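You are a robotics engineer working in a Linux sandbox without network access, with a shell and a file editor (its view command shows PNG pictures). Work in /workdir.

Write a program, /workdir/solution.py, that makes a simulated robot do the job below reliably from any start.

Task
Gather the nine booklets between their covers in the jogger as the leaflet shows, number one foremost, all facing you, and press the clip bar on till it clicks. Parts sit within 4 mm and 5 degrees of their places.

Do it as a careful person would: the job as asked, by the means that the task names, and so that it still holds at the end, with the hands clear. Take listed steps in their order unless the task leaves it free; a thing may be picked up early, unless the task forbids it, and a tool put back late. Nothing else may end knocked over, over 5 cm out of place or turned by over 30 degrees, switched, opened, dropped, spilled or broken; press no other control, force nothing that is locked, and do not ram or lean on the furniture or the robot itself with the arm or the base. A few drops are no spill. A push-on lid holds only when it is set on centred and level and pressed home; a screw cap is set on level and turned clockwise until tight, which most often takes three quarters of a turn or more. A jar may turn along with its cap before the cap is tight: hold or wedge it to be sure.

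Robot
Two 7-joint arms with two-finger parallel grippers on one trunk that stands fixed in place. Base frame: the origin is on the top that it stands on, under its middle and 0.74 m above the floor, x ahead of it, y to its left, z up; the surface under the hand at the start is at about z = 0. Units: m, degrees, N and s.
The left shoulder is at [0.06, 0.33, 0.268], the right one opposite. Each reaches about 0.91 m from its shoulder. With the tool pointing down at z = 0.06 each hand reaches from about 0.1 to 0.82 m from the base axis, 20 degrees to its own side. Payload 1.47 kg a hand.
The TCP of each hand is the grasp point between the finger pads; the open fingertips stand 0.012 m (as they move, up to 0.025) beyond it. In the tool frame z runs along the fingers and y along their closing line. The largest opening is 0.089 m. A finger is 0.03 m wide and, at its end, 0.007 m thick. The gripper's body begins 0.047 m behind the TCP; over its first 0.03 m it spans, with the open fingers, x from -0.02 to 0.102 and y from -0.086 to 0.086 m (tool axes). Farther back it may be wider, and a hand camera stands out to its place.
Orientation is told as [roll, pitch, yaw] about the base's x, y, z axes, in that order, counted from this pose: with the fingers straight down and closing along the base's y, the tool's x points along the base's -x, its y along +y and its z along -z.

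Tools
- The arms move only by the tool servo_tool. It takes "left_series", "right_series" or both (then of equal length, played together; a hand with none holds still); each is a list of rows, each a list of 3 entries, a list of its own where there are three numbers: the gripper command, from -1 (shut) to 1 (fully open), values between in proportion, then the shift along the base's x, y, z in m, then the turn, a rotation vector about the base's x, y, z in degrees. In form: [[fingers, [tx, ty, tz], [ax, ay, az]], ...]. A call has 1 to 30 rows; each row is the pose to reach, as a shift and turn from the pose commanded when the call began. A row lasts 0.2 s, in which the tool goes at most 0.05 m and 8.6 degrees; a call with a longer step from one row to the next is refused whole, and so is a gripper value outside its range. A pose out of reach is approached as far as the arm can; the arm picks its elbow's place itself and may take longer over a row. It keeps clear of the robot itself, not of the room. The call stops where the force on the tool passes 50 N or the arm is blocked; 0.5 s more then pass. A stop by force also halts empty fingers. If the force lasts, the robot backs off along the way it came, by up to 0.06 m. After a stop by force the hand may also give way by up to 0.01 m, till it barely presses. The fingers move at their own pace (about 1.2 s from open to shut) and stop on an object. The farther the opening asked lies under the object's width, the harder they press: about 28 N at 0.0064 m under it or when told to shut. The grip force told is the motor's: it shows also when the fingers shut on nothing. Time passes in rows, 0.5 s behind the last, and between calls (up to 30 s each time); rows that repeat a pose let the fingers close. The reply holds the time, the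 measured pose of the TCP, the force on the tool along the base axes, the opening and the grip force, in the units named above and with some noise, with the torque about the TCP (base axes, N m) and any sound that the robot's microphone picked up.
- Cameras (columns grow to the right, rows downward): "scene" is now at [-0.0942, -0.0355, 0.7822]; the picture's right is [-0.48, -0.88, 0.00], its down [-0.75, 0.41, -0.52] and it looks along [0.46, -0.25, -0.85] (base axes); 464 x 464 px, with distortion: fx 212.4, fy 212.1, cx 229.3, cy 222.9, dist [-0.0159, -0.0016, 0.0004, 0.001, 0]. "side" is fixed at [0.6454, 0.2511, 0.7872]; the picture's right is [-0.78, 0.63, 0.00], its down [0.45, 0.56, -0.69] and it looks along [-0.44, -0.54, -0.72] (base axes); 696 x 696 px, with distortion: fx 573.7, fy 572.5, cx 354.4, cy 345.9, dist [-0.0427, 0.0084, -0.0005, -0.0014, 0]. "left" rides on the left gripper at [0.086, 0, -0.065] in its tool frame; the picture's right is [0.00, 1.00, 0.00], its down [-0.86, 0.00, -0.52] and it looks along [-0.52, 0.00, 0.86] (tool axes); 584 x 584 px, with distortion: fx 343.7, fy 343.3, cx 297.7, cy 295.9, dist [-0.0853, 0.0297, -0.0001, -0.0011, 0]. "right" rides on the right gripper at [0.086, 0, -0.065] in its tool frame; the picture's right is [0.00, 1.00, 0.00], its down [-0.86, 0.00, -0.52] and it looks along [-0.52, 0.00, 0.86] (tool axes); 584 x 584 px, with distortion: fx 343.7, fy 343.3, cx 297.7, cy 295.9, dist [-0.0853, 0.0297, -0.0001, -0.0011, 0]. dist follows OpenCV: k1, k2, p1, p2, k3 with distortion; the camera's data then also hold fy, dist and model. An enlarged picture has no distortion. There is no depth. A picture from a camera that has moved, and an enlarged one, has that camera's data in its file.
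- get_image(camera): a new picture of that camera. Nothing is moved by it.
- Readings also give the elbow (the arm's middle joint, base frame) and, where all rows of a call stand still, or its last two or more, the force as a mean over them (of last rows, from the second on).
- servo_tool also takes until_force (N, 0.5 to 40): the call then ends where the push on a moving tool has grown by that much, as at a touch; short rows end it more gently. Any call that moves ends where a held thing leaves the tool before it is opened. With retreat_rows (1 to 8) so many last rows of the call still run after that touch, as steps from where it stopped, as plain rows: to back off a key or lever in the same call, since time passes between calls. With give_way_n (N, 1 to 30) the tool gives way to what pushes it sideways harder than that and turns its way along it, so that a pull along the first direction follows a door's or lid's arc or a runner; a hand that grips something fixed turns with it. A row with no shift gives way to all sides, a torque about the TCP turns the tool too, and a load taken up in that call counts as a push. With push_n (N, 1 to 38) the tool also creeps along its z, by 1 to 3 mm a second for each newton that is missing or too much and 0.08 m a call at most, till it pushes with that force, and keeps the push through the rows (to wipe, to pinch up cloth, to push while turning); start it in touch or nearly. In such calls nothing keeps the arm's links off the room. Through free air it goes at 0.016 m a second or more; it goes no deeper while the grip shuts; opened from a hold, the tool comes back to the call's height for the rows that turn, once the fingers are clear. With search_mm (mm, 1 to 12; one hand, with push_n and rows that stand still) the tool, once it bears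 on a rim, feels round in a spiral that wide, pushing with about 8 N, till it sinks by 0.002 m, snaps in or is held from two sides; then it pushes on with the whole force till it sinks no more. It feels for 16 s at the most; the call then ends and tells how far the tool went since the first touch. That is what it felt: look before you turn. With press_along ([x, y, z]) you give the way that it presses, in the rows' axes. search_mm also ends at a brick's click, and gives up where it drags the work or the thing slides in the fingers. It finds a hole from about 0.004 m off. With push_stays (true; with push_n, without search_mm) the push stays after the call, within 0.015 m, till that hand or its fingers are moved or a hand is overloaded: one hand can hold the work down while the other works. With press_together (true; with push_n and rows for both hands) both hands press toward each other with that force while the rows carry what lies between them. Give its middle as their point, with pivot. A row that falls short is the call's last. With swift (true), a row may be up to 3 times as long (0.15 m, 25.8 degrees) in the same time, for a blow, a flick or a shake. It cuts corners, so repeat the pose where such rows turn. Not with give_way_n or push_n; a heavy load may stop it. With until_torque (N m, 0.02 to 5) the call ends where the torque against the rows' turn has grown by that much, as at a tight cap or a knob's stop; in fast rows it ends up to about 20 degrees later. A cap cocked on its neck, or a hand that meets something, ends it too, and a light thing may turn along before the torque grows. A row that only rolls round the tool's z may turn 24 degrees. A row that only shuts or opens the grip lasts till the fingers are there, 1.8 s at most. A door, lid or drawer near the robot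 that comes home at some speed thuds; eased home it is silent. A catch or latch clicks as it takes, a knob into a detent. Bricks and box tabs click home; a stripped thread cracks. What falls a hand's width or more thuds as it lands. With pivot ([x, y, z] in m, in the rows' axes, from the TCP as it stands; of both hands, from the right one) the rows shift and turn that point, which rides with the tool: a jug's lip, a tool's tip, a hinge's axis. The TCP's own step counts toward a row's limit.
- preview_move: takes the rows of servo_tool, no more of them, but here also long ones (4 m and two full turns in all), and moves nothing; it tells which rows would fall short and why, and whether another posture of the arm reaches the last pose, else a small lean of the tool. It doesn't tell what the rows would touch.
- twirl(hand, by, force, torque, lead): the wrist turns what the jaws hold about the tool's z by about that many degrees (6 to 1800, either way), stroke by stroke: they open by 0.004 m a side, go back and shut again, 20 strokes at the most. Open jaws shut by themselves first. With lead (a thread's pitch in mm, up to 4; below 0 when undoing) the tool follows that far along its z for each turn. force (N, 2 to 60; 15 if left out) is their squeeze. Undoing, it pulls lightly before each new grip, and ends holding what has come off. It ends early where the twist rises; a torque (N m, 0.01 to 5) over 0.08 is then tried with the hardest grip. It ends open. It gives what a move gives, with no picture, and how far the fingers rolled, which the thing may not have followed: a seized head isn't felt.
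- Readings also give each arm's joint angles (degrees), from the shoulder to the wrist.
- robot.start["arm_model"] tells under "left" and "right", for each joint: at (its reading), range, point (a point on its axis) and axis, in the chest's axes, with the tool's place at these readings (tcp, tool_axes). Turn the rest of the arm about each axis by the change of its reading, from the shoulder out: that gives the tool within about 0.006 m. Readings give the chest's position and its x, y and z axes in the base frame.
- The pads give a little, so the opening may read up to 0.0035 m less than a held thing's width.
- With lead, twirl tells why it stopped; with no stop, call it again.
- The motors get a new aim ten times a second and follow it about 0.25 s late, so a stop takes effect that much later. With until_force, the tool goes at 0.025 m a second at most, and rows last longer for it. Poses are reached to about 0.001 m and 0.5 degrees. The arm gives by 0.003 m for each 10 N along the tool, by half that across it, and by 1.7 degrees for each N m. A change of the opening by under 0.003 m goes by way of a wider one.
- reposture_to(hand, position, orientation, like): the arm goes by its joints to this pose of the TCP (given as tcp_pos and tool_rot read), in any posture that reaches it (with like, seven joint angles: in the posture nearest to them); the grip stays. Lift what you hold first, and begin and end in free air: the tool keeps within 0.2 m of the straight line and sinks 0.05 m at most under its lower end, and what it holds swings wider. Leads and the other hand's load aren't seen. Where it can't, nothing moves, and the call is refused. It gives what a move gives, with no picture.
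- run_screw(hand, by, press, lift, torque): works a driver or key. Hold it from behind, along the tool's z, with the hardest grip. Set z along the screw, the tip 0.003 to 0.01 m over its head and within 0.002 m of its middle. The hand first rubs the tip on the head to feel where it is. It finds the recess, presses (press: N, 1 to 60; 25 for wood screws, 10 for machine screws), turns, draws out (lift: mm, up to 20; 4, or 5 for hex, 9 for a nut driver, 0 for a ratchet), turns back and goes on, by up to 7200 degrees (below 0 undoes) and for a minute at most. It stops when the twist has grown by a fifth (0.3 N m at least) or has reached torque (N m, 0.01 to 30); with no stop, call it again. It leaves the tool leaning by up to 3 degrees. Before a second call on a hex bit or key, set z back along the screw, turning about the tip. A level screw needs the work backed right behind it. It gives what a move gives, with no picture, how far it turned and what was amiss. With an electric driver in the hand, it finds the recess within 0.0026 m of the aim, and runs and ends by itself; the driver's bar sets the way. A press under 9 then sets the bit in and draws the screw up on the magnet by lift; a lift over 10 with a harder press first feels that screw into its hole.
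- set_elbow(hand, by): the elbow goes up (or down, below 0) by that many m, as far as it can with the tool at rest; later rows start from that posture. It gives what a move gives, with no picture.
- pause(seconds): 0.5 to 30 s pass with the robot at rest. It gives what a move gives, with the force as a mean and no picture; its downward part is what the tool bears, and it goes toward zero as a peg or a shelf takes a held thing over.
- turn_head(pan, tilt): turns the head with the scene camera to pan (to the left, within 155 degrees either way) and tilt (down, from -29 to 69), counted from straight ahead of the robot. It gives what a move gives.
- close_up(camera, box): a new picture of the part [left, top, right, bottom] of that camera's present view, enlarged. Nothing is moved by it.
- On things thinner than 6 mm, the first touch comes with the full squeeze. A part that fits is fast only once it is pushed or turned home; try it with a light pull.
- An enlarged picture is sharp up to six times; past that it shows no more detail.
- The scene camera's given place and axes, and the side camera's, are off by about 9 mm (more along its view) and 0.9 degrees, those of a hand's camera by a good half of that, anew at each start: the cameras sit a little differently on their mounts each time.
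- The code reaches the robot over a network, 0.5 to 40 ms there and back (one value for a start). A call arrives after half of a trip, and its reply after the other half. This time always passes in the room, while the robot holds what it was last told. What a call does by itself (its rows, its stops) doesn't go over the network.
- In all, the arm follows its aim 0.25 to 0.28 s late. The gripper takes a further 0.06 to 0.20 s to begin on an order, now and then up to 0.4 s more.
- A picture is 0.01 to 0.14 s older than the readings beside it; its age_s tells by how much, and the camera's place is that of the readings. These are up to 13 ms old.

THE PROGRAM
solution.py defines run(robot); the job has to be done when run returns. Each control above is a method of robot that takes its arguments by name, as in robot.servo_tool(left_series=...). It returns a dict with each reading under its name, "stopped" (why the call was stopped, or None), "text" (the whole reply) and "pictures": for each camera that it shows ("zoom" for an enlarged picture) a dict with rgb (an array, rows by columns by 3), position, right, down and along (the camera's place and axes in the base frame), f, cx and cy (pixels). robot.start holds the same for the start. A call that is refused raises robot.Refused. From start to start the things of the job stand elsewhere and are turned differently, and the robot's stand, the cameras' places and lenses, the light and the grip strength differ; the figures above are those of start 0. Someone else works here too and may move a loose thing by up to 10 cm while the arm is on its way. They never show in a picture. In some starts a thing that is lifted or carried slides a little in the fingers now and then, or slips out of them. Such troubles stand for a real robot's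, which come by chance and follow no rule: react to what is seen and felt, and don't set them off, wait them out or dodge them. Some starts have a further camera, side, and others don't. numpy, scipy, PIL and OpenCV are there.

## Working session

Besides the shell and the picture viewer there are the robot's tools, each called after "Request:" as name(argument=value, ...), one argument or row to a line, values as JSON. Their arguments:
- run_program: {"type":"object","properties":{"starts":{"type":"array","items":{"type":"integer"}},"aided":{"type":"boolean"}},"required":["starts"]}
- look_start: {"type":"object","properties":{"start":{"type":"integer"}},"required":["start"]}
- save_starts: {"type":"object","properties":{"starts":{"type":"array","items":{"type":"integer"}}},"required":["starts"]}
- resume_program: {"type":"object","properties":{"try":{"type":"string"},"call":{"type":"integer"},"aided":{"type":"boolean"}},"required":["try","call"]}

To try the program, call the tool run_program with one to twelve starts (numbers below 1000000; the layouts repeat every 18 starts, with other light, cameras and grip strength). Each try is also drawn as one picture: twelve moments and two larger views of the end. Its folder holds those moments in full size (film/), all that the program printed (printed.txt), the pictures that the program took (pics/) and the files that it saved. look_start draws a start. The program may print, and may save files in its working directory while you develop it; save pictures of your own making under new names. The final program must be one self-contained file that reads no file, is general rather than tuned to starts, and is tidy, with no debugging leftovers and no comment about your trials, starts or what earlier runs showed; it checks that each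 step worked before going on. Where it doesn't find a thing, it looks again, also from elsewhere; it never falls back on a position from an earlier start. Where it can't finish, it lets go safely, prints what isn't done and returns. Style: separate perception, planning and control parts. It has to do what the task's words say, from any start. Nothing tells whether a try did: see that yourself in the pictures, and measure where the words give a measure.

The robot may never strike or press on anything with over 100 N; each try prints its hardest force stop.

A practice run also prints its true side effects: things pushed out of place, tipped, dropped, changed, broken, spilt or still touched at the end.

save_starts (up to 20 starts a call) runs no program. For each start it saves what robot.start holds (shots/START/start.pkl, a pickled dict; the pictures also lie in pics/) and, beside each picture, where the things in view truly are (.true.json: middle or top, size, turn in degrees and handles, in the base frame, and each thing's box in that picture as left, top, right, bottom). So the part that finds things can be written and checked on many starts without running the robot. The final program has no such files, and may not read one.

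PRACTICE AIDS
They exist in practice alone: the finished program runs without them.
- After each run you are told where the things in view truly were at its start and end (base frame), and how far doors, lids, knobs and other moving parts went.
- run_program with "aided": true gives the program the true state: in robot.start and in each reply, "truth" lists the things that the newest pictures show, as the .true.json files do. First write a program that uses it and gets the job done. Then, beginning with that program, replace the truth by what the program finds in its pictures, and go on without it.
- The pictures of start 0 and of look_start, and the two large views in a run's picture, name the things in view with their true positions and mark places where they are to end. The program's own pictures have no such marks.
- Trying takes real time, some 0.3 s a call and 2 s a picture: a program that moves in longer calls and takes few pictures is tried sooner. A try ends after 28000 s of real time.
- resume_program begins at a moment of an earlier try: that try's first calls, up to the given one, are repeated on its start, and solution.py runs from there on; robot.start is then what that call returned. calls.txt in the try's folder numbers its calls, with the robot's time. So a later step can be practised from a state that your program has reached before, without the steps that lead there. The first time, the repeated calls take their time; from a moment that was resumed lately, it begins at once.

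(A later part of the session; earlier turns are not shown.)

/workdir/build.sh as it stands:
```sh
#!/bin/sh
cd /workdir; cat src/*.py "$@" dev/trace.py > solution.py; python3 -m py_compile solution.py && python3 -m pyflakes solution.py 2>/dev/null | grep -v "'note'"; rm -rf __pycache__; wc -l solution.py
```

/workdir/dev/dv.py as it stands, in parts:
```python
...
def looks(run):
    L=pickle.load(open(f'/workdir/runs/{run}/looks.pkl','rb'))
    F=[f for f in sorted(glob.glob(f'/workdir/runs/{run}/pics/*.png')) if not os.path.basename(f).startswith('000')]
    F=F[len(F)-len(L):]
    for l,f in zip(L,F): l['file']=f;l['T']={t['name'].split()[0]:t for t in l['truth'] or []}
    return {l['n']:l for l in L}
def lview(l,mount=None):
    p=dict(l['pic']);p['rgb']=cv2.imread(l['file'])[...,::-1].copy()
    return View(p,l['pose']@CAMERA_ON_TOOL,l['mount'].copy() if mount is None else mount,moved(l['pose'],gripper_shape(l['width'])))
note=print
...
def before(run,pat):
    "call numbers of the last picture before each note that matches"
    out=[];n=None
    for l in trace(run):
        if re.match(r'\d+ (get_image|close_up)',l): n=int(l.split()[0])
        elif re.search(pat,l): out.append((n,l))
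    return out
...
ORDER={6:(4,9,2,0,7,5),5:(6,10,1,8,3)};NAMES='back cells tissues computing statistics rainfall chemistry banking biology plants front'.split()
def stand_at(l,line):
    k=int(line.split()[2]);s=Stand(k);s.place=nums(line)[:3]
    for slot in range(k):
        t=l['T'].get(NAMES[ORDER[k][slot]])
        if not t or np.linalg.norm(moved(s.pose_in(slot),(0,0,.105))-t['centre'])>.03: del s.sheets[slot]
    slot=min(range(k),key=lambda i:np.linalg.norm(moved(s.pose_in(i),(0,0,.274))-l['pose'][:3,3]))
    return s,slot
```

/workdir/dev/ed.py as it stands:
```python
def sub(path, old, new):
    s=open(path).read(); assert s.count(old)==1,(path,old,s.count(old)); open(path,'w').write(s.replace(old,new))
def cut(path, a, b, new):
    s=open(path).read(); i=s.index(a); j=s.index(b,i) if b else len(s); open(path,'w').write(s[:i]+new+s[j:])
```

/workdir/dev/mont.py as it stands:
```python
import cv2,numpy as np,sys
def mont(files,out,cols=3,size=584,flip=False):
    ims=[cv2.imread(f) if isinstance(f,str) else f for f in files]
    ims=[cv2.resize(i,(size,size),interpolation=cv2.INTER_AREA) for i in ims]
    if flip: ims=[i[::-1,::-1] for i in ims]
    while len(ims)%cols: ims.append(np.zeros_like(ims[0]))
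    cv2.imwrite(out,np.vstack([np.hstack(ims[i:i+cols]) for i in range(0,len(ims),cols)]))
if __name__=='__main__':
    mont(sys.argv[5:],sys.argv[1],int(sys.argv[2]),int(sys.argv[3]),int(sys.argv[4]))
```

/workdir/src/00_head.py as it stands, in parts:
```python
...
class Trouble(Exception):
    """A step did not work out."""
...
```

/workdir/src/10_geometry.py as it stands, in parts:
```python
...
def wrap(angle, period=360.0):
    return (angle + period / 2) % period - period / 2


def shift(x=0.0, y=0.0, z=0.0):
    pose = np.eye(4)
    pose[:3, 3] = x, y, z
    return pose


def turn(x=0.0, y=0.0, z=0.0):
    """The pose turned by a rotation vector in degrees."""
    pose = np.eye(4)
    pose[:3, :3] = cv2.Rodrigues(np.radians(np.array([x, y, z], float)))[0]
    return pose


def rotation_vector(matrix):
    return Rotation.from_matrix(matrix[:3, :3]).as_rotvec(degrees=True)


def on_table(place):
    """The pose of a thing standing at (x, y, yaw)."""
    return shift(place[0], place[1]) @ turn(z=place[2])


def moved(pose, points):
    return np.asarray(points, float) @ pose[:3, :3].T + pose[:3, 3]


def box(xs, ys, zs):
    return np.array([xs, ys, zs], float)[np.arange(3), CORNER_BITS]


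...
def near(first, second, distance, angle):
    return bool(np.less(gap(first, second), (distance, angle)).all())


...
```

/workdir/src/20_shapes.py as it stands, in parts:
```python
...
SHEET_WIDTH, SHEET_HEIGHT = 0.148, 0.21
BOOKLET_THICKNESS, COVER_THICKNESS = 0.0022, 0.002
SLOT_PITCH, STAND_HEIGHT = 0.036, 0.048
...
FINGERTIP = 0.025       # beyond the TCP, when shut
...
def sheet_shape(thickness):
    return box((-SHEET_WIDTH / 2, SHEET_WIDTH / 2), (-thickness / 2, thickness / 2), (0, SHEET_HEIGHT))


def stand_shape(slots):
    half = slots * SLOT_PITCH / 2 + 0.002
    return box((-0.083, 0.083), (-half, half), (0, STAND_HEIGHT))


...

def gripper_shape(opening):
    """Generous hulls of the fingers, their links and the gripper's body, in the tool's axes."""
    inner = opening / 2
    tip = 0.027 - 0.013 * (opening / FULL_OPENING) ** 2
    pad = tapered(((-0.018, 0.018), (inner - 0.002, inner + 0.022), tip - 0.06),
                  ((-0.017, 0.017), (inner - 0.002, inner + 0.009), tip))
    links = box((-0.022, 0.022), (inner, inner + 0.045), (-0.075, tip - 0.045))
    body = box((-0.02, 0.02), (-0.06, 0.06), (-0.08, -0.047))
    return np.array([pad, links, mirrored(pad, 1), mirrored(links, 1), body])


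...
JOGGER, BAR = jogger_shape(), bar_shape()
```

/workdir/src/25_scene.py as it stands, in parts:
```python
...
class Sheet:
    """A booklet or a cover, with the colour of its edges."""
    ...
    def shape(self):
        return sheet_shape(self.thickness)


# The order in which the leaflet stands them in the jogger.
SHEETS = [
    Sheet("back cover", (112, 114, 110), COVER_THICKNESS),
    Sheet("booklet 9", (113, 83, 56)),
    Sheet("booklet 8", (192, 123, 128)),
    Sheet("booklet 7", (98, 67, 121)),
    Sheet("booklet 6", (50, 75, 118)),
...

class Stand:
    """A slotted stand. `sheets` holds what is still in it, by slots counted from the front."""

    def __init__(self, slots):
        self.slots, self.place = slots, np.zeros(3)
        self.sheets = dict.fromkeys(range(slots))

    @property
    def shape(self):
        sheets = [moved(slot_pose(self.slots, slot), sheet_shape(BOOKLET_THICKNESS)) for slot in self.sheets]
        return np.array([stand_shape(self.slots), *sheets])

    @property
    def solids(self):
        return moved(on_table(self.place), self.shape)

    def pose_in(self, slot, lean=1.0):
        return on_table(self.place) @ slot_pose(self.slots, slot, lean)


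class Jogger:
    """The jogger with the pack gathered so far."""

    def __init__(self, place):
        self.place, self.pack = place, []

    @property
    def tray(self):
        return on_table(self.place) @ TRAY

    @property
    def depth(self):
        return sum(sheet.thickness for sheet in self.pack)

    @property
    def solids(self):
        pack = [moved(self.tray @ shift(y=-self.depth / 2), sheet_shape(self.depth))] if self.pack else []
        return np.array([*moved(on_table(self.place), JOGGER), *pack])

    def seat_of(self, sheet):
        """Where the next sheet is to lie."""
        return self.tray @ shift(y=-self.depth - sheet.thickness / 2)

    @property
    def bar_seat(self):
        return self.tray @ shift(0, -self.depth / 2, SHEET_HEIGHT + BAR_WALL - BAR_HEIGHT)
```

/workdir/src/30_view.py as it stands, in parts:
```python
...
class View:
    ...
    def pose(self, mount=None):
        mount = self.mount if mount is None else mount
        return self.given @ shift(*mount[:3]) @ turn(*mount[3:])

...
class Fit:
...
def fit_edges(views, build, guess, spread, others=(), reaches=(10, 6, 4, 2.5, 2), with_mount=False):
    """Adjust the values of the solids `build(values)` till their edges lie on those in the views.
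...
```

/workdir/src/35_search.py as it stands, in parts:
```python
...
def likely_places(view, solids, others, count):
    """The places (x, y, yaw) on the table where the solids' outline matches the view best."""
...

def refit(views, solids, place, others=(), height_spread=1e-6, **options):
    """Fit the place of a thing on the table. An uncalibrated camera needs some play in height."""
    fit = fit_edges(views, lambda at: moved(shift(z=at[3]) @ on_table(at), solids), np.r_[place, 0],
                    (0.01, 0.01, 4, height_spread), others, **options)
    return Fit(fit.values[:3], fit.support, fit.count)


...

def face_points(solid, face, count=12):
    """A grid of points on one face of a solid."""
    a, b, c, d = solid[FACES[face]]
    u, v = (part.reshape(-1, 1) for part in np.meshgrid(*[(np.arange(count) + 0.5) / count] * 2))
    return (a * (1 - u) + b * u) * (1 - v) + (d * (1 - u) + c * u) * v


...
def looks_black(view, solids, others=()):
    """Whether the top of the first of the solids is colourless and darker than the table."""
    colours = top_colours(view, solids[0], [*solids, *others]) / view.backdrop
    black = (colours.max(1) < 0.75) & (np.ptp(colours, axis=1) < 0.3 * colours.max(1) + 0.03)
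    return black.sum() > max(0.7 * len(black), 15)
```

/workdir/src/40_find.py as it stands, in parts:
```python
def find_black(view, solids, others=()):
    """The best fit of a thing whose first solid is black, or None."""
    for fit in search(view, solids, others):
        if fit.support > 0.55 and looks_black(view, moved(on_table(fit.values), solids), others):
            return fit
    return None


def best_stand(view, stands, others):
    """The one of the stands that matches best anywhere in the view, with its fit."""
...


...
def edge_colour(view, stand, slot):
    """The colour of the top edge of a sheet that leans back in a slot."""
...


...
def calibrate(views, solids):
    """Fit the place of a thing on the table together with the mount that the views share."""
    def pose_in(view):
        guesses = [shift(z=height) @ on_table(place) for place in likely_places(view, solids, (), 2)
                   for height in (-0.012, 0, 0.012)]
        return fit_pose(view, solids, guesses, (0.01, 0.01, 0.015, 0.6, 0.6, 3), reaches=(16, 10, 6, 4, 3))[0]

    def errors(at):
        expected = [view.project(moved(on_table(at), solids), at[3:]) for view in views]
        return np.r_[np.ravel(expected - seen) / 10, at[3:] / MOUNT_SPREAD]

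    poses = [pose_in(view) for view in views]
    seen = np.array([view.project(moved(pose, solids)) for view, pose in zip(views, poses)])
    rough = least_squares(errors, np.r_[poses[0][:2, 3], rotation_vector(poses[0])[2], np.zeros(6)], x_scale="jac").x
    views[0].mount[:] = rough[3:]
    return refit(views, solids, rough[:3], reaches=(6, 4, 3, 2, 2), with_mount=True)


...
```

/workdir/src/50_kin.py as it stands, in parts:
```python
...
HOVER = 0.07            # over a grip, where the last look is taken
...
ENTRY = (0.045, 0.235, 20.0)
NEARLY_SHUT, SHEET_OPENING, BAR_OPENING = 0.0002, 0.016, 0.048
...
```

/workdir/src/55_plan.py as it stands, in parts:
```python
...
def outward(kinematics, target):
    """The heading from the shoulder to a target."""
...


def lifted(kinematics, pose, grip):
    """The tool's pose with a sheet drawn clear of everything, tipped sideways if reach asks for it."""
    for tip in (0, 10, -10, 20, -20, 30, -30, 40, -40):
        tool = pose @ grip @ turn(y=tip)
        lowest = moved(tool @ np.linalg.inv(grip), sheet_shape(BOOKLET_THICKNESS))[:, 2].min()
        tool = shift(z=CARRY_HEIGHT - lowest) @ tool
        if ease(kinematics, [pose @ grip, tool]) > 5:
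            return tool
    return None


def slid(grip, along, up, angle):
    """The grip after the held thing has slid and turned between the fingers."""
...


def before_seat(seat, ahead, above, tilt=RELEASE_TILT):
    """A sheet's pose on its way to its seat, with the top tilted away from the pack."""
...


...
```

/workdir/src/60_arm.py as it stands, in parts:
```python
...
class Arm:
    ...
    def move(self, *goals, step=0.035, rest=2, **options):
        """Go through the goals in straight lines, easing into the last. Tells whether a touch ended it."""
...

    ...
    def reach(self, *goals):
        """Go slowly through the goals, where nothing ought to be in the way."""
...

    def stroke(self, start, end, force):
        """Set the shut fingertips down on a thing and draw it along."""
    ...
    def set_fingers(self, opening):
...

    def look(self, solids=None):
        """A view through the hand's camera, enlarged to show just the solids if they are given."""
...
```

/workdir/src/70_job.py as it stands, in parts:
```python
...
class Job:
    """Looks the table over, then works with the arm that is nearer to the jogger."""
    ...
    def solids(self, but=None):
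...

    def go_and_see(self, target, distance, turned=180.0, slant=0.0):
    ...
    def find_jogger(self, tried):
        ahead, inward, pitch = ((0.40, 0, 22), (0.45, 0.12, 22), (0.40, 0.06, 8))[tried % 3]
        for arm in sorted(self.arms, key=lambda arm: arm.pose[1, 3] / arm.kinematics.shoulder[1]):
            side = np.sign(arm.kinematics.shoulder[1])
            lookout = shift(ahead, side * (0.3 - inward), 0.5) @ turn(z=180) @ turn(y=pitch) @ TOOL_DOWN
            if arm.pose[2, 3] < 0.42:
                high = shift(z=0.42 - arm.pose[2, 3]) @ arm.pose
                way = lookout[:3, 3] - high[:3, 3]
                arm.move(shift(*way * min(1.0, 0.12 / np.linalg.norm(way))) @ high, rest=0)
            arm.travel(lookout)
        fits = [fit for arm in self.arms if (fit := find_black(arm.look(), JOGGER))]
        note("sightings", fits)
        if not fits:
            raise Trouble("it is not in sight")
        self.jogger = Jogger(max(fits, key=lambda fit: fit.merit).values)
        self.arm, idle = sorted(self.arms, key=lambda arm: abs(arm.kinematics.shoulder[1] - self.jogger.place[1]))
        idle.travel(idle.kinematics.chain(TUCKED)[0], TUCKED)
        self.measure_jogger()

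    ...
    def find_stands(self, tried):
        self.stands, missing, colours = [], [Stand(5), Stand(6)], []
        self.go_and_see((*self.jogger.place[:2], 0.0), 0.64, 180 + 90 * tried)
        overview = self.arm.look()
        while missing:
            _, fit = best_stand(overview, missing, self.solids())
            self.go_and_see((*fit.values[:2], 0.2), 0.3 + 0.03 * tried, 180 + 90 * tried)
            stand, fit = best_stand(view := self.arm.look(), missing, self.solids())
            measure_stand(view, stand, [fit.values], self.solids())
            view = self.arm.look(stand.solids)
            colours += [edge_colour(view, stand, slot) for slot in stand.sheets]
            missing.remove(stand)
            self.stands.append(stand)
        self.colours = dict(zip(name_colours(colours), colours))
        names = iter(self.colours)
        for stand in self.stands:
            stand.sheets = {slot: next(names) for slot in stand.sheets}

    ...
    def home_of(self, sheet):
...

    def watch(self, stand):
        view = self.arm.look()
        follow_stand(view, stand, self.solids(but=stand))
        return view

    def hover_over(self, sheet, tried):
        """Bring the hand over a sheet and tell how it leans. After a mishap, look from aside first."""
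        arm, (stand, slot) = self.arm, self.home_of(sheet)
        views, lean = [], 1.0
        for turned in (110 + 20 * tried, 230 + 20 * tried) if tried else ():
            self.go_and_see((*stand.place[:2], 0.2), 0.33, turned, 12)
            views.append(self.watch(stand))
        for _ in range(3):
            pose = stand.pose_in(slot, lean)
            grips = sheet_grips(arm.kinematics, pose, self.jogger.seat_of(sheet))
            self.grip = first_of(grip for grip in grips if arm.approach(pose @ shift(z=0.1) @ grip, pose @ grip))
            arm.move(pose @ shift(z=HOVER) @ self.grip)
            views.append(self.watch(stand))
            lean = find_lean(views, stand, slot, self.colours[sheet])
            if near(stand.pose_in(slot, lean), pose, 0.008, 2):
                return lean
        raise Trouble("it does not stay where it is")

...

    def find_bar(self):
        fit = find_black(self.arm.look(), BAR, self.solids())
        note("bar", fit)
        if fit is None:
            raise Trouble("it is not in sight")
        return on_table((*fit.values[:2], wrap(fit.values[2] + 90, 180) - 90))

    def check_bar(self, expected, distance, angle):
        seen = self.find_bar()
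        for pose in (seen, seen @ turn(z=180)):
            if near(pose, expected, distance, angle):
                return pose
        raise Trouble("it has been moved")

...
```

View /workdir/v/a.png

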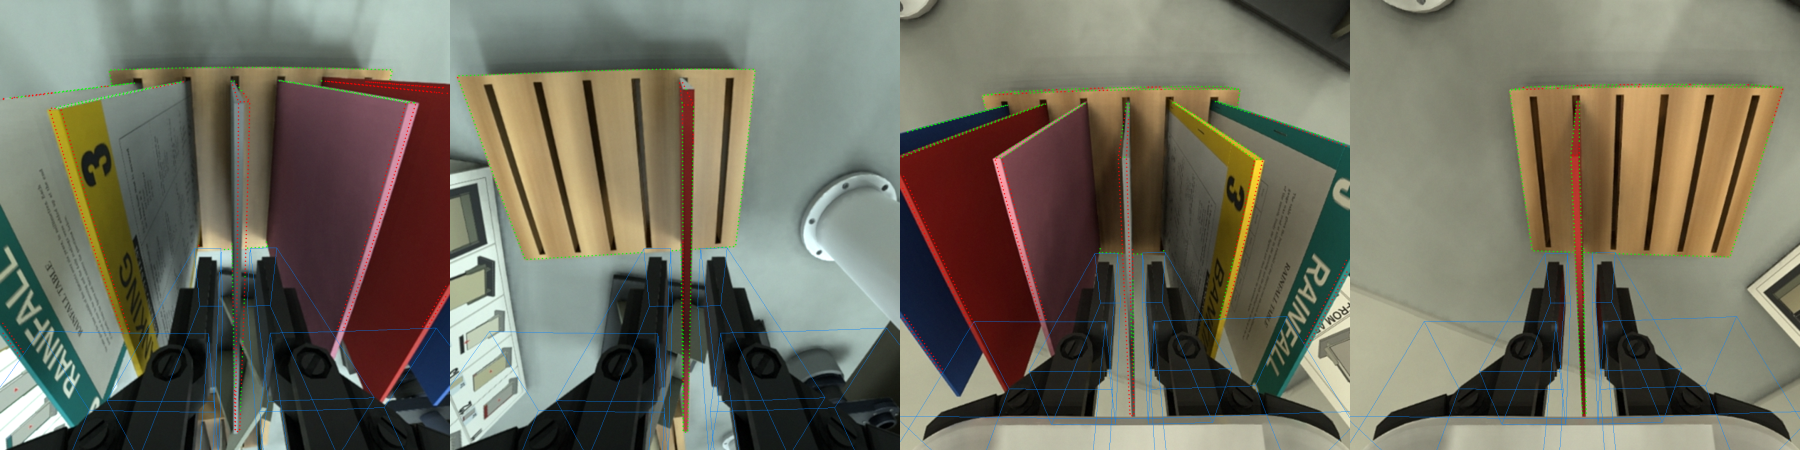

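```bash
cd /workdir && cat > /tmp/a.py <<'EOF'
import sys;sys.path.insert(0,'/workdir/dev')
from dv import *
for r in ('013_start11','013_start10','013_start6','013_start1'):
    L=looks(r);B=before(r,'^# stand')
    for n,line in B[-2:]:
        s,slot=stand_at(L[n],line);v=lview(L[n])
        def build(at):
            h=s.slots*.018+at[6]
            return moved(on_table(at),np.array([box((-at[5],at[5]),(-h,h),(0,.048))]+[box((-at[3],at[3]),np.array([-at[4],at[4]])+SLOT_PITCH*(i-(s.slots-1)/2),(.04,.0482)) for i in range(s.slots)]))
        print(fit_edges([v],build,np.r_[s.place,.077,.003,.083,.002],(.002,.002,1,.002,.001,.002,.002),s.solids[1:]))
EOF
python3 /tmp/a.py
```

```text
Fit(values=array([  0.3381,  -0.3928, -85.9661,   0.0771,   0.003 ,   0.0832,   0.0022]), support=0.9950083194675541, count=601)
Fit(values=array([  0.3337,   0.1587, -83.6828,   0.0773,   0.0031,   0.0832,   0.0021]), support=0.9980353634577603, count=509)
Fit(values=array([  0.3282,  -0.4366, -65.1616,   0.0772,   0.0031,   0.0832,   0.0024]), support=0.9186991869918699, count=615)
Fit(values=array([   0.2149,    0.049 , -110.4159,    0.0772,    0.0031,    0.0831,    0.002 ]), support=0.9378640776699029, count=515)
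Fit(values=array([  0.3465,  -0.4175, -89.0493,   0.0772,   0.0031,   0.0832,   0.0022]), support=0.9875, count=640)
Fit(values=array([  0.2441,   0.0883, -91.554 ,   0.0774,   0.0032,   0.0834,   0.0022]), support=0.9888682745825603, count=539)
Fit(values=array([   0.2787,   -0.4973, -102.2213,    0.0772,    0.0032,    0.0833,    0.0023]), support=0.9699367088607594, count=632)
Fit(values=array([  0.2465,   0.0526, -97.2786,   0.0773,   0.0031,   0.0832,   0.0022]), support=0.9734345351043643, count=527)
```

```bash
cd /workdir && python3 - <<'EOF'
exec(open('dev/ed.py').read())
cut('src/20_shapes.py','def stand_shape(','def gripper_shape','''def slot_middle(slots, slot):
    return shift(y=SLOT_PITCH * (slot - (slots - 1) / 2))


def stand_shape(slots):
    """The block, and its slots as patches on its top."""
    half = slots * SLOT_PITCH / 2 + 0.0022
    patch = box((-0.0772, 0.0772), (-0.0031, 0.0031), (STAND_HEIGHT - 0.002, STAND_HEIGHT + 0.0002))
    return np.array([box((-0.0832, 0.0832), (-half, half), (0, STAND_HEIGHT)),
                     *(moved(slot_middle(slots, slot), patch) for slot in range(slots))])


def slot_pose(slots, slot, lean):
    """Where a sheet rests in a stand. A booklet leans back (1) or forward (-1) as far as the slot lets it."""
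    return slot_middle(slots, slot) @ shift(0, -0.002 * lean, 0.0087) @ turn(x=-5.38 * lean)


''')
sub('src/25_scene.py','''        return sheet_shape(self.thickness)

''','''        return sheet_shape(self.thickness)

    @property
    def lean(self):
        """How it leans in a slot: the thinner, the farther."""
        return 1 + (BOOKLET_THICKNESS - self.thickness) / 0.004

''')
sub('src/25_scene.py','''

class Stand:''','''UNNAMED = Sheet("sheet", ())


class Stand:''')
cut('src/25_scene.py','        self.sheets = dict.fromkeys','class Jogger','''        self.sheets = dict.fromkeys(range(slots), UNNAMED)

    def shape(self, without=None):
        sheets = [moved(slot_pose(self.slots, slot, sheet.lean), sheet.shape)
                  for slot, sheet in self.sheets.items() if slot != without]
        return np.array([*stand_shape(self.slots), *sheets])

    @property
    def solids(self):
        return moved(on_table(self.place), self.shape())

    def pose_in(self, slot, lean=1.0):
        return on_table(self.place) @ slot_pose(self.slots, slot, lean)


''')
sub('src/10_geometry.py','def moved(','''def place_of(pose):
    return np.r_[pose[:2, 3], np.degrees(np.arctan2(pose[1, 0], pose[0, 0]))]


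def moved(''')
cut('src/35_search.py','def refit(','def face_points','''def best_of(fits):
    return max(fits, key=lambda fit: fit.merit)


def refit(views, solids, place, others=()):
    """Fit the place of a thing on the table. An uncalibrated camera needs more play in height."""
    fit = fit_edges(views, lambda at: moved(shift(z=at[3]) @ on_table(at), solids), np.r_[place, 0],
                    (0.01, 0.01, 4, 0.002 if views[0].mount.any() else 0.015), others)
    return Fit(fit.values[:3], fit.support, fit.count)


def search(view, solids, others=(), guesses=()):
    """Fits of a thing on the table from all over the view, the best first."""
    places = [*guesses, *likely_places(view, solids, others, 8)]
    return sorted((refit([view], solids, place, others) for place in places), key=lambda fit: -fit.merit)


''')
cut('src/40_find.py','def find_black(','LEANS = ','''def find_black(view, solids, others=(), guesses=()):
    """The best fit of a thing whose first solid is black, or None."""
    for fit in search(view, solids, others, guesses):
        if fit.support > 0.55 and looks_black(view, moved(on_table(fit.values), solids), others):
            return fit
    return None


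def spot_stand(view, others):
    """A stand roughly where the view shows a row of sheets. Its length and its front are left open."""
    stand = Stand(5)
    stand.place = search(view, stand.shape(), others)[0].values
    return stand


def identify_stand(views, spotted, stands, others):
    """Tell which of the stands has been spotted and measure its place, trying all that look alike from above."""
    def fitted(stand):
        tops = [moved(slot_pose(stand.slots, slot, 1), (0, 0, SHEET_HEIGHT))[1] for slot in stand.sheets]
        places = [place_of(middle @ turn(z=flip) @ shift(y=-top)) for top in tops[1:-1] for flip in (0, 180)]
        note("alike", [int(refit(views, stand.shape(), place, others).merit) for place in places])
        return stand, best_of(refit(views, stand.shape(), place, others) for place in places)

    middle = on_table(place_of(spotted.pose_in(2) @ shift(z=SHEET_HEIGHT)))
    stand, fit = max(map(fitted, stands), key=lambda pair: pair[1].merit)
    note("stand", stand.slots, fit)
    if fit.support < 0.62:
        raise Trouble("a stand could not be made out")
    stand.place = fit.values
    return stand


def follow_stand(view, stand, slot, others):
    """Update the place of a stand, which may have been moved. The sheet in this slot may lean any way."""
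    shape = stand.shape(without=slot)
    others = [*others, moved(stand.pose_in(slot), UNNAMED.shape)]
    fit = refit([view], shape, stand.place, others)
    if fit.support < 0.85:
        places = [np.r_[x, y, stand.place[2] + wrap(yaw - stand.place[2], 180)]
                  for x, y, yaw in likely_places(view, shape, others[:-1], 5)]
        rival = best_of(refit([view], shape, place, others) for place in places)
        rival = best_of(refit([view], shape, place_of(on_table(rival.values) @ shift(y=step)), others)
                        for step in (0, -SLOT_PITCH, SLOT_PITCH))
        note("rival", fit, rival)
        fit = rival if rival.support > fit.support + 0.05 and rival.merit > fit.merit else fit
    note("stand", stand.slots, fit)
    if fit.support < 0.58:
        raise Trouble("its stand could not be made out")
    stand.place = fit.values


''')
sub('src/40_find.py','''np.r_[poses[0][:2, 3], rotation_vector(poses[0])[2], np.zeros(6)]''','np.r_[place_of(poses[0]), np.zeros(6)]')
sub('src/40_find.py','''    return refit(views, solids, rough[:3], reaches=(6, 4, 3, 2, 2), with_mount=True)''','''    return fit_edges(views, lambda at: moved(on_table(at), solids), rough[:3], (0.01, 0.01, 4),
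                     reaches=(6, 4, 3, 2, 2), with_mount=True)''')
cut('src/70_job.py','            _, fit = best_stand(overview','            missing.remove','''            spotted = spot_stand(overview, self.solids())
            self.go_and_see((*spotted.place[:2], 0.2), 0.3 + 0.03 * tried, 180 + 90 * tried)
            spotted = spot_stand(self.arm.look(), self.solids())
            region = [moved(spotted.pose_in(slot), UNNAMED.shape) for slot in (-1, 5)]
            above = self.arm.look(region)
            endwise = wrap(spotted.place[2] - outward(self.arm.kinematics, spotted.place), 180) + 180 * (tried + 1)
            self.go_and_see((*spotted.place[:2], 0.12), 0.38, endwise, 20)
            stand = identify_stand([above, self.arm.look(region)], spotted, missing, self.solids())
            colours += [edge_colour(above, stand, slot) for slot in stand.sheets]
''')
sub('src/70_job.py','max(fits, key=lambda fit: fit.merit)','best_of(fits)')
sub('src/70_job.py','''    def watch(self, stand):
        view = self.arm.look()
        follow_stand(view, stand, self''','''    def watch(self, stand, slot):
        view = self.arm.look()
        follow_stand(view, stand, slot, self''')
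s=open('src/70_job.py').read().replace('self.watch(stand))','self.watch(stand, slot))');open('src/70_job.py','w').write(s)
sub('src/70_job.py','views, lean = [], 1.0','views, lean = [], sheet.lean')
sub('src/70_job.py','''        arm.look()
        arm.set_fingers(0)
''','''        self.watch(stand, slot)
        if not near(stand.pose_in(slot, lean), pose, 0.004, 2):
            arm.move(pose @ shift(z=HOVER) @ self.grip, step=0.015)
            raise Trouble("its stand has been moved")
        arm.set_fingers(0)
''')
sub('src/70_job.py','''    def find_bar(self):
        fit = find_black(self.arm.look(), BAR, self.solids())''','''    def find_bar(self, *guesses):
        fit = find_black(self.arm.look(), BAR, self.solids(), guesses)''')
sub('src/70_job.py','seen = self.find_bar()','seen = self.find_bar(place_of(expected))')
s=open('src/55_plan.py').read().replace('sheet_shape(BOOKLET_THICKNESS)','UNNAMED.shape');open('src/55_plan.py','w').write(s)
EOF
./build.sh; sed -n 28,36p src/25_scene.py
cat > /tmp/a.py <<'EOF'
import sys;sys.path.insert(0,'/workdir/dev')
import dv
from dv import *
log=[];dv.note=lambda *a:log.append(a)
rng=np.random.default_rng(1)
for r in ('013_start11','013_start10','013_start6'):
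    L=looks(r);B=before(r,'^# stand');N=sorted(L);out=[];t0=time.time()
    for n,line in B:
        if not .26<L[n]['pose'][2,3]<.29 : continue
        s,slot=stand_at(L[n],line);s.sheets={i:SHEETS[ORDER[s.slots][i]] for i in s.sheets};p=s.place;o=''
        for v in (lview(L[n]),lview(L[N[N.index(n)+1]])):
            s.place=p;follow_stand(v,s,slot,());o+='%.2f '%log[-1][2].support
            a=rng.uniform(0,6.28);d=rng.uniform(.02,.1);s.place=p+(d*np.cos(a),d*np.sin(a),rng.uniform(-20,20))
            try: follow_stand(v,s,slot,());o+='d%.0f '%(1e3*np.linalg.norm((s.place-p)[:2]))
            except Trouble: o+='X '
        out.append(o)
    print(r,'| '.join(out),time.time()-t0)
EOF
python3 /tmp/a.py
```

```text
1387 solution.py
    Sheet("booklet 2", (210, 115, 46)),
    Sheet("booklet 1", (152, 50, 42)),
    Sheet("front cover", (213, 206, 168), COVER_THICKNESS),
]
UNNAMED = Sheet("sheet", ())


class Stand:
    """A slotted stand. `sheets` holds what is still in it, by slots counted from the front."""
013_start11 0.85 d0 0.80 d0 | 0.97 d0 0.90 d35 | 0.94 d0 0.82 d36 | 0.89 d0 0.94 d0 | 0.88 d0 0.81 d0 | 0.81 d0 0.79 d0 | 0.90 d0 0.79 d0 | 0.86 d3 0.88 d0 | 0.88 d0 0.97 d0 | 0.99 d0 1.00 d0 | 1.00 d1 1.00 d1  25.803773641586304
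013_start10 0.95 d0 0.91 d1 | 0.93 d0 0.88 d0 | 0.92 d0 0.87 d0 | 0.90 d0 0.87 d1 | 0.89 d0 0.83 d1 | 0.90 d0 0.90 d0 | 0.93 d0 0.93 d0 | 0.93 d0 0.91 d1 | 0.89 d0 0.89 d1 | 0.91 d0 0.96 d0 | 0.93 d1 0.95 d1  21.16358971595764
013_start6 0.95 d0 0.84 d0 | 0.99 d0 0.94 d0 | 0.95 d0 0.85 d0 | 0.93 d0 0.89 d0 | 0.92 d0 0.84 d0 | 0.85 d0 0.81 d1 | 0.96 d0 0.93 d0 | 0.98 d1 0.90 d1 | 0.99 d0 0.92 d0 | 1.00 d1 0.93 d0 | 0.99 d0 0.97 d1  24.99100923538208
```

```bash
cd /workdir && python3 - <<'EOF'
exec(open('dev/ed.py').read())
cut('src/40_find.py','    shape = stand.shape(without=slot)','    note("stand", stand.slots, fit)\n    if fit.support < 0.58','''    def best_near(places):
        return best_of(refit([view], shape, place, [*others, sheet]) for place in places)

    shape, sheet = stand.shape(without=slot), moved(stand.pose_in(slot), UNNAMED.shape)
    fit = best_near([stand.place])
    rival = best_near((x, y, stand.place[2] + wrap(yaw - stand.place[2], 180))
                      for x, y, yaw in likely_places(view, shape, others, 5))
    rival = best_near(place_of(on_table(rival.values) @ shift(y=step)) for step in (0, -SLOT_PITCH, SLOT_PITCH))
    if rival.support > fit.support + 0.03 and rival.merit > fit.merit:
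        note("rival", fit, rival)
        fit = rival
''')
EOF
cat > dev/inject.py <<'EOF'


_gather, _take, _stand_in, _enter, _slide = Job.gather, Job.take, Job.stand_in, Job.enter_jogger, slide_in_hand
_done = set()
def _once(k):
    if k in _done: return False
    _done.add(k); print('inject', k); return True
def gather(self, sheet, tried):
    stand, slot = self.home_of(sheet); arm = self.arm; self.now = sheet.name
    if sheet.name == 'booklet 7' and _once('move'): stand.place = stand.place + (0.05, -0.06, 15)
    if sheet.name == 'booklet 3' and _once('pitch'): stand.place = place_of(on_table(stand.place) @ shift(y=-SLOT_PITCH))
    if sheet.name in ('back cover', 'booklet 9', 'booklet 6'):
        tried += 1
        if _once('lean ' + sheet.name):
            arm.set_fingers(SHEET_OPENING)
            lean = self.hover_over(sheet, 0)
            arm.reach(stand.pose_in(slot, lean) @ self.grip)
            arm.move(*(stand.pose_in(slot, l) @ self.grip for l in (.6, .3)), step=.004)
            arm.move(stand.pose_in(slot, .2) @ shift(z=.024) @ self.grip, step=.004)
            arm.move(stand.pose_in(slot, .2) @ shift(z=.05) @ self.grip, step=.01)
            tips = stand.pose_in(slot, -0.6) @ self.grip
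            tips[:3, 3] = moved(stand.pose_in(slot, lean), (0, -0.003, SHEET_HEIGHT))
            start = tips @ shift(z=-FINGERTIP)
            arm.stroke(start, shift(*on_table(stand.place)[:3, 1] * -0.03) @ start, 2)
    _gather(self, sheet, tried)
def take(self, sheet, tried):
    _take(self, sheet, tried)
    if sheet.name == 'booklet 8' and _once('turn'): self.grip = slid(self.grip, 0, 0, 3.5)
    if sheet.name == 'booklet 2' and _once('turn2'): self.grip = slid(self.grip, 0, 0, -1.6)
def enter(self, seat):
    _enter(self, seat)
    if self.now == 'booklet 4' and _once('back'):
        self.arm.move(before_seat(seat, 0.018, 0.105) @ self.grip, before_seat(seat, *ENTRY) @ self.grip); raise Trouble('injected')
def stand_in(self, seat):
    _stand_in(self, seat @ shift(y=-0.015) if self.now in ('booklet 5', 'front cover') and _once('foot' + self.now) else seat)
def slide_in_hand(*a):
    if _once('bar'): raise Trouble('injected')
    return _slide(*a)
Job.gather, Job.take, Job.stand_in, Job.enter_jogger = gather, take, stand_in, enter
EOF
./build.sh dev/inject.py
```

```text
1426 solution.py
```

Request:
run_program(
  starts=[3,8,11,16],
  aided=true,
)

```text
start 3: the program ran to its end; ended at 840 s after 418 calls; force stops 0; side effects: none; picture: runs/014_start3/film.png
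truly, at the start (base frame, m): paper jogger middle [0.337, -0.242, 0.082], turned 92.0 degrees; back cover middle [0.358, -0.499, 0.113], turned -77.0 degrees; cells booklet middle [0.274, 0.078, 0.113], turned -92.0 degrees; tissues booklet middle [0.323, -0.507, 0.113], turned -77.0 degrees; computing booklet middle [0.346, 0.075, 0.113], turned -92.0 degrees; statistics booklet middle [0.252, -0.524, 0.113], turned -77.0 degrees; rainfall booklet middle [0.428, -0.483, 0.113], turned -77.0 degrees; chemistry booklet middle [0.202, 0.081, 0.113], turned -92.0 degrees; banking booklet middle [0.393, -0.491, 0.113], turned -77.0 degrees; biology booklet middle [0.31, 0.076, 0.113], turned -92.0 degrees; plants booklet middle [0.288, -0.515, 0.113], turned -77.0 degrees; front cover middle [0.239, 0.079, 0.113], turned -92.0 degrees; clip bar middle [0.197, -0.184, 0.011], turned -93.0 degrees; leaflet middle [0.628, -0.097, 0.133], turned -92.0 degrees; long slotted stand middle [0.332, -0.505, 0.024], turned -77.0 degrees; short slotted stand middle [0.266, 0.078, 0.024], turned -92.0 degrees
truly, at the end (base frame, m): paper jogger middle [0.337, -0.242, 0.082], turned 92.0 degrees; back cover middle [0.311, -0.241, 0.121], turned 92.0 degrees; cells booklet middle [0.313, -0.241, 0.122], turned 92.0 degrees; tissues booklet middle [0.315, -0.241, 0.122], turned 92.0 degrees; computing booklet middle [0.317, -0.241, 0.123], turned 92.0 degrees; statistics booklet middle [0.319, -0.241, 0.124], turned 92.0 degrees; rainfall booklet middle [0.321, -0.241, 0.125], turned 92.0 degrees; chemistry booklet middle [0.323, -0.241, 0.125], turned 92.0 degrees; banking booklet middle [0.325, -0.241, 0.126], turned 92.0 degrees; biology booklet middle [0.327, -0.241,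 0.127], turned 92.0 degrees; plants booklet middle [0.33, -0.241, 0.128], turned 92.0 degrees; front cover middle [0.331, -0.24, 0.128], turned 92.0 degrees; clip bar middle [0.289, -0.242, 0.215], turned -88.0 degrees; long slotted stand middle [0.332, -0.505, 0.024], turned -77.0 degrees
inject lean back cover
back cover: it leant on its neighbour and has been tipped back
inject lean booklet 9
booklet 9: it leant on its neighbour and has been tipped back
inject turn
inject move
booklet 7: its stand could not be made out
inject lean booklet 6
inject footbooklet 5
inject back
booklet 4: injected
inject pitch
inject turn2
inject footfront cover
inject bar
clip bar: injected
Done: the pack is gathered and clipped.

start 8: the program ran to its end; ended at 522 s after 275 calls; force stops 0; side effects: notes chemistry is still touched; picture: runs/014_start8/film.png
truly, at the start (base frame, m): paper jogger middle [0.35, -0.097, 0.082], turned -69.0 degrees; back cover middle [0.42, -0.372, 0.113], turned -112.0 degrees; cells booklet middle [0.374, 0.171, 0.113], turned -116.0 degrees; tissues booklet middle [0.386, -0.358, 0.113], turned -112.0 degrees; computing booklet middle [0.438, 0.139, 0.113], turned -116.0 degrees; statistics booklet middle [0.32, -0.331, 0.113], turned -112.0 degrees; rainfall booklet middle [0.487, -0.399, 0.113], turned -112.0 degrees; chemistry booklet middle [0.31, 0.203, 0.113], turned -116.0 degrees; banking booklet middle [0.453, -0.385, 0.113], turned -112.0 degrees; biology booklet middle [0.406, 0.155, 0.113], turned -116.0 degrees; plants booklet middle [0.353, -0.344, 0.113], turned -112.0 degrees; front cover middle [0.342, 0.187, 0.113], turned -116.0 degrees; clip bar middle [0.177, -0.028, 0.011], turned -98.0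 degrees; long slotted stand middle [0.396, -0.362, 0.024], turned -112.0 degrees; short slotted stand middle [0.367, 0.175, 0.024], turned -116.0 degrees; leaflet middle [0.654, -0.173, 0.133], turned -89.0 degrees
truly, at the end (base frame, m): paper jogger middle [0.35, -0.097, 0.082], turned -69.0 degrees; back cover middle [0.375, -0.089, 0.121], turned -69.0 degrees; cells booklet middle [0.373, -0.089, 0.122], turned -69.0 degrees; tissues booklet middle [0.371, -0.09, 0.122], turned -69.0 degrees; computing booklet middle [0.369, -0.091, 0.123], turned -69.0 degrees; statistics booklet middle [0.367, -0.09, 0.124], turned -69.0 degrees; rainfall booklet middle [0.365, -0.092, 0.125], turned -69.0 degrees; chemistry booklet middle [0.317, 0.215, 0.339], turned -117.0 degrees; banking booklet middle [0.453, -0.385, 0.113], turned -112.0 degrees; biology booklet middle [0.406, 0.155, 0.113], turned -116.0 degrees; plants booklet middle [0.353, -0.345, 0.113], turned -112.0 degrees; front cover middle [0.342, 0.187, 0.113], turned -116.0 degrees; clip bar middle [0.177, -0.028, 0.011], turned -98.0 degrees; short slotted stand middle [0.367, 0.175, 0.024], turned -116.0 degrees
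inject lean back cover
back cover: it leant on its neighbour and has been tipped back
inject lean booklet 9
booklet 9: it leant on its neighbour and has been tipped back
inject turn
inject move
inject lean booklet 6
inject footbooklet 5
booklet 4: the hand fell short
booklet 4: the hand fell short
booklet 4: the hand fell short
booklet 4: the hand fell short
booklet 4: the hand fell short
booklet 4: the hand fell short
booklet 4: the hand fell short
booklet 4: the hand fell short
Stopped: gave up on the booklet 4
Stopped: the hand fell short
Not done: booklet 4, booklet 3, booklet 2, booklet 1, front cover, clip bar

start 11: the program ran to its end; ended at 821 s after 417 calls; force stops 0; side effects: none; picture: runs/014_start11/film.png
truly, at the start (base frame, m): paper jogger middle [0.298, -0.131, 0.082], turned -101.0 degrees; back cover middle [0.364, -0.39, 0.113], turned -86.0 degrees; cells booklet middle [0.341, 0.159, 0.113], turned -83.0 degrees; tissues booklet middle [0.328, -0.393, 0.113], turned -86.0 degrees; computing booklet middle [0.413, 0.167, 0.113], turned -83.0 degrees; statistics booklet middle [0.256, -0.398, 0.113], turned -86.0 degrees; rainfall booklet middle [0.436, -0.385, 0.113], turned -86.0 degrees; chemistry booklet middle [0.27, 0.151, 0.113], turned -83.0 degrees; banking booklet middle [0.4, -0.388, 0.113], turned -86.0 degrees; biology booklet middle [0.377, 0.163, 0.113], turned -83.0 degrees; plants booklet middle [0.292, -0.399, 0.113], turned -86.0 degrees; front cover middle [0.306, 0.155, 0.113], turned -83.0 degrees; clip bar middle [0.115, -0.065, 0.011], turned -66.0 degrees; leaflet middle [0.598, -0.192, 0.133], turned -98.0 degrees; short slotted stand middle [0.333, 0.158, 0.024], turned -83.0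 degrees
truly, at the end (base frame, m): paper jogger middle [0.298, -0.131, 0.082], turned -101.0 degrees; back cover middle [0.324, -0.136, 0.121], turned -101.0 degrees; cells booklet middle [0.322, -0.135, 0.122], turned -101.0 degrees; tissues booklet middle [0.32, -0.135, 0.122], turned -101.0 degrees; computing booklet middle [0.318, -0.134, 0.123], turned -101.0 degrees; statistics booklet middle [0.316, -0.134, 0.124], turned -101.0 degrees; rainfall booklet middle [0.314, -0.133, 0.125], turned -101.0 degrees; chemistry booklet middle [0.312, -0.134, 0.126], turned -101.0 degrees; banking booklet middle [0.31, -0.133, 0.126], turned -101.0 degrees; biology booklet middle [0.308, -0.133, 0.127], turned -101.0 degrees; plants booklet middle [0.306, -0.133, 0.128], turned -101.0 degrees; front cover middle [0.304, -0.132, 0.128], turned -101.0 degrees; clip bar middle [0.346, -0.14, 0.215], turned -101.0 degrees; leaflet middle [0.598, -0.192, 0.133], turned -98.0 degrees; long slotted stand middle [0.338, -0.392, 0.024], turned -86.0 degrees; short slotted stand middle [0.333, 0.158, 0.024], turned -83.0 degrees
inject lean back cover
back cover: it leant on its neighbour and has been tipped back
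inject lean booklet 9
booklet 9: it leant on its neighbour and has been tipped back
inject turn
inject move
inject lean booklet 6
inject footbooklet 5
inject back
booklet 4: injected
inject pitch
inject turn2
inject footfront cover
inject bar
clip bar: injected
Done: the pack is gathered and clipped.

start 16: the program ran to its end; ended at 522 s after 280 calls; force stops 0; side effects: none; picture: runs/014_start16/film.png
truly, at the start (base frame, m): paper jogger middle [0.391, -0.217, 0.082], turned -162.0 degrees; back cover middle [0.278, -0.459, 0.113], turned -54.0 degrees; cells booklet middle [0.399, 0.064, 0.113], turned -74.0 degrees; tissues booklet middle [0.248, -0.481, 0.113], turned -54.0 degrees; computing booklet middle [0.468, 0.084, 0.113], turned -74.0 degrees; statistics booklet middle [0.19, -0.523, 0.113], turned -54.0 degrees; rainfall booklet middle [0.336, -0.417, 0.113], turned -54.0 degrees; chemistry booklet middle [0.33, 0.045, 0.113], turned -74.0 degrees; banking booklet middle [0.307, -0.438, 0.113], turned -54.0 degrees; biology booklet middle [0.434, 0.074, 0.113], turned -74.0 degrees; plants booklet middle [0.219, -0.502, 0.113], turned -54.0 degrees; front cover middle [0.365, 0.055, 0.113], turned -74.0 degrees; clip bar middle [0.206, -0.229, 0.011], turned -109.0 degrees; long slotted stand middle [0.257, -0.475, 0.024], turned -54.0 degrees; short slotted stand middle [0.391, 0.062, 0.024], turned -74.0 degrees; leaflet middle [0.629, -0.324, 0.133], turned -89.0 degrees
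truly, at the end (base frame, m): paper jogger middle [0.391, -0.217, 0.082], turned -162.0 degrees; back cover middle [0.398, -0.242, 0.121], turned -162.0 degrees; cells booklet middle [0.398, -0.24, 0.122], turned -162.0 degrees; tissues booklet middle [0.397, -0.238, 0.123], turned -162.0 degrees; computing booklet middle [0.396, -0.236, 0.123], turned -162.0 degrees; statistics booklet middle [0.19, -0.523, 0.113], turned -54.0 degrees; rainfall booklet middle [0.336, -0.417, 0.113], turned -54.0 degrees; chemistry booklet middle [0.33, 0.045, 0.113], turned -74.0 degrees; banking booklet middle [0.307, -0.438, 0.113], turned -54.0 degrees; biology booklet middle [0.434, 0.074, 0.113], turned -74.0 degrees; plants booklet middle [0.219, -0.502, 0.113], turned -54.0 degrees; front cover middle [0.365, 0.055, 0.113], turned -74.0 degrees; clip bar middle [0.206, -0.229, 0.011], turned -109.0 degrees; long slotted stand middle [0.257, -0.475, 0.024], turned -54.0 degrees; short slotted stand middle [0.391, 0.062, 0.024], turned -74.0 degrees
inject lean back cover
back cover: it leant on its neighbour and has been tipped back
back cover: the fingers are empty
inject lean booklet 9
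booklet 9: it leant on its neighbour and has been tipped back
inject turn
inject move
inject lean booklet 6
booklet 6: it is out of reach
booklet 6: it is out of reach
booklet 6: it is out of reach
booklet 6: it is out of reach
booklet 6: it is out of reach
booklet 6: it is out of reach
booklet 6: it is out of reach
booklet 6: it is out of reach
Stopped: gave up on the booklet 6
Not done: booklet 6, booklet 5, booklet 4, booklet 3, booklet 2, booklet 1, front cover, clip bar
```

```bash
cd /workdir && grep -A17 -m1 '== booklet 4' runs/014_start8/trace.txt | cut -c1-330; grep -A20 -m1 '== booklet 6' runs/014_start16/trace.txt | tail -11 | cut -c1-250; grep -h -E '^# (alike|mouth)' runs/014_*/trace.txt | tr '\n' ' ' | sed 's/\(0\.[0-9][0-9][0-9][0-9]\)[0-9]*/\1/g'; echo; grep -h -A9 'inject foot' runs/014_start3/trace.txt | grep -E '^# (seat|touch)'; python3 - <<'EOF'
import pickle
S=pickle.load(open('/workdir/shots/0/start.pkl','rb'));print(S['arm_model']['right'])
EOF
```

```text
# == booklet 4
260 repos r 504.2  [0.3265,0.1957,0.3107] [-5.5,0.0,-116.8] [0.4,-1.0,-0.4] [0.02,0.01,-0.01] 0.0161 0.0 [60,24,1,72,5,84,-3]  
261 preview_move {} ['every row is in reach']
262 servo r 505.7  [0.3236,0.1968,0.2808] [-5.5,0.1,-116.7] [-0.7,0.2,0.7] [-0.01,-0.01,0.0] 0.0161 0.2 [60,23,1,78,5,79,-3]  
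263 get_image {'camera': 'right'} 
# rival Fit(values=array([   0.367 ,    0.1749, -116.4242]), support=0.7766666666666666, count=600) Fit(values=array([   0.3676,    0.1746, -116.6356]), support=0.9714765100671141, count=596)
# stand 5 Fit(values=array([   0.3676,    0.1746, -116.6356]), support=0.9714765100671141, count=596)
# lean 1.0 [0.68] 0.71 0.06
264 servo r 511.0 {'until_force': 5} [0.3186,0.1988,0.212] [-5.5,0.1,-116.7] [-0.2,0.5,-0.1] [0.02,0.03,0.02] 0.0161 0.1 [63,24,-1,88,6,68,-4]  
265 get_image {'camera': 'right'} 
# stand 5 Fit(values=array([   0.3673,    0.1748, -116.6258]), support=0.9920948616600791, count=506)
266 servo r 514.0  [0.3184,0.1989,0.212] [-5.5,0.1,-116.5] [-0.6,-0.5,0.7] [0.05,0.02,0.06] 0.0024 24.3 [63,24,-1,88,6,68,-4]  
267 servo r 516.5  [0.3191,0.1986,0.4362] [-5.4,7.9,-117.2] [-0.1,-0.3,-1.3] [-0.02,0.0,0.01] 0.0025 24.3 [61,23,1,54,5,95,-1]  ['right hand out of reach, approached as far as the arm can: row 10 (row 10: the arm would meet the other arm; short by 0.007 m and 0.0 degrees)']
#! booklet 4: the hand fell short
# == booklet 4
268 servo r 517.3  [0.3193,0.1986,0.4374] [-5.4,8.0,-117.2] [-0.6,-0.9,-0.2] [-0.04,0.0,-0.04] 0.0025 24.1 [61,23,1,54,5,95,-1]  ['right hand out of reach, approached as far as the arm can: row 1 (row 1: the arm would meet the other arm; short by 0.019 m and 0.0 degrees)']
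#! booklet 4: the hand fell short
# == booklet 4
# == booklet 6
245 repos r 458.9  [0.2519,-0.4696,0.4451] [-0.1,8.9,133.8] [0.5,0.2,0.9] [-0.03,0.01,0.01] 0.0161 0.1 [-34,-48,0,121,-2,98,12]  
246 servo r 460.1  [0.2518,-0.4696,0.4452] [-0.1,9.0,133.8] [-0.9,0.4,0.2] [0.0,0.01,0.01] 0.0161 0.2 [-34,-48,0,121,-2,98,12]  
247 get_image {'camera': 'right'} 
# stand 6 Fit(values=array([  0.2575,  -0.4752, -54.2049]), support=0.9393305439330544, count=478)
248 repos r 464.2  [0.2556,-0.4816,0.4449] [-0.1,9.0,-106.2] [0.5,0.1,-0.1] [0.01,-0.06,-0.03] 0.0161 0.0 [-42,-35,-2,112,7,108,-116]  
249 servo r 465.3  [0.2556,-0.4815,0.4448] [-0.1,9.0,-106.3] [-0.1,0.2,0.7] [0.01,0.03,0.03] 0.0161 0.1 [-42,-35,-2,112,7,108,-116]  
250 get_image {'camera': 'right'} 
# stand 6 Fit(values=array([  0.2565,  -0.4742, -54.2347]), support=0.9085487077534792, count=503)
#! booklet 6: it is out of reach
# == booklet 6
# alike [471, 184, 1341, 491, 403, -93] # alike [154, -120, 974, 253, 748, 155, 107, -387] # alike [957, 110, 1723, 350, 878, 768, 367, 344] # mouth 0 0.0720 # mouth 0 0.0718 # mouth 0 0.0716 # mouth 2.2 0.0689 # mouth 2.2 0.0686 # mouth 2.2 0.0684 # mouth 0 0.0745 # mouth 0 0.0742 # mouth 0 0.0742 # alike [469, -38, 1209, 280, 432, 149] # alike [189, -263, 824, 24, 700, -91, 230, -101] # alike [847, -148, 1594, 160, 842, 578, 326, 169] # mouth 0 0.0715 # mouth 0 0.0713 # mouth 0 0.0714 # mouth 2.2 0.0696 # mouth 2.2 0.0696 # mouth 2.2 0.0693 # mouth -2.2 0.0616 # mouth 0 0.0860 # mouth 0 0.0857 # mouth 0 0.0858 # mouth 2.2 0.0835 # mouth 2.2 0.0832 # mouth 2.2 0.0829 # mouth -2.2 0.0875 # mouth -2.2 0.0873 # mouth -2.2 0.0869 # mouth 4.4 0.0811 # mouth 4.4 0.0811 # mouth 4.4 0.0811 # alike [698, 291, 1695, 588, 825, -1] # alike [513, 66, 1313, 317, 1160, 215, 632, -193] # alike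 [1134, 0, 1935, 466, 1185, 889, 632, 458] # mouth 0 0.0711 # mouth 0 0.0711 # mouth 0 0.0711 # mouth 2.2 0.0685 # mouth 2.2 0.0686 # mouth 2.2 0.0685 # mouth 0 0.0590 # alike [543, 342, 1502, 523, 572, 48] # alike [471, -13, 1233, 472, 868, 254, 364, -42] # alike [1428, 342, 2117, 638, 1224, 1085, 728, 751] # mouth 0 0.0716 # mouth 0 0.0710 # mouth 0 0.0709 # mouth 2.2 0.0690 # mouth 2.2 0.0686 # mouth 2.2 0.0685 
# touch 1.0
# seat [-0.4  0.5  0. ] [0.1 0.  0. ] 0.91 157
# touch -0.1
# seat [ 1.1 -0.   0. ] [ 0.   0.  -0.1] 0.95 155
{'at': [-79.21, -15.16, -8.17, 112.24, -2.15, 82.78, 93.17], 'range': [[-175.0, 175.0], [-116.0, 118.0], [-175.0, 175.0], [-3.0, 181.0], [-175.0, 175.0], [-95.0, 178.0], [-175.0, 175.0]], 'point': [[0.06, -0.33, 0.0], [0.06, -0.33, 0.0], [0.0457, -0.2547, 0.2828], [0.0477, -0.3054, 0.2964], [0.0641, -0.6545, 0.3302], [0.0641, -0.6545, 0.3302], [0.0683, -0.7304, 0.2332]], 'axis': [[0.0, 0.0, 1.0], [0.9823, 0.1871, 0.0], [-0.049, 0.257, 0.9652], [0.998, 0.0505, 0.0372], [0.0548, -0.9906, -0.1256], [0.9985, 0.0552, 0.0], [0.0, -0.0001, -1.0]], 'slides': [False, False, False, False, False, False, False], 'tcp': [0.0683, -0.7304, 0.0834], 'tool_axes': [[-1.0, 0.0, 0.0], [0.0, 1.0, -0.0001], [0.0, -0.0001, -1.0]]}
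```

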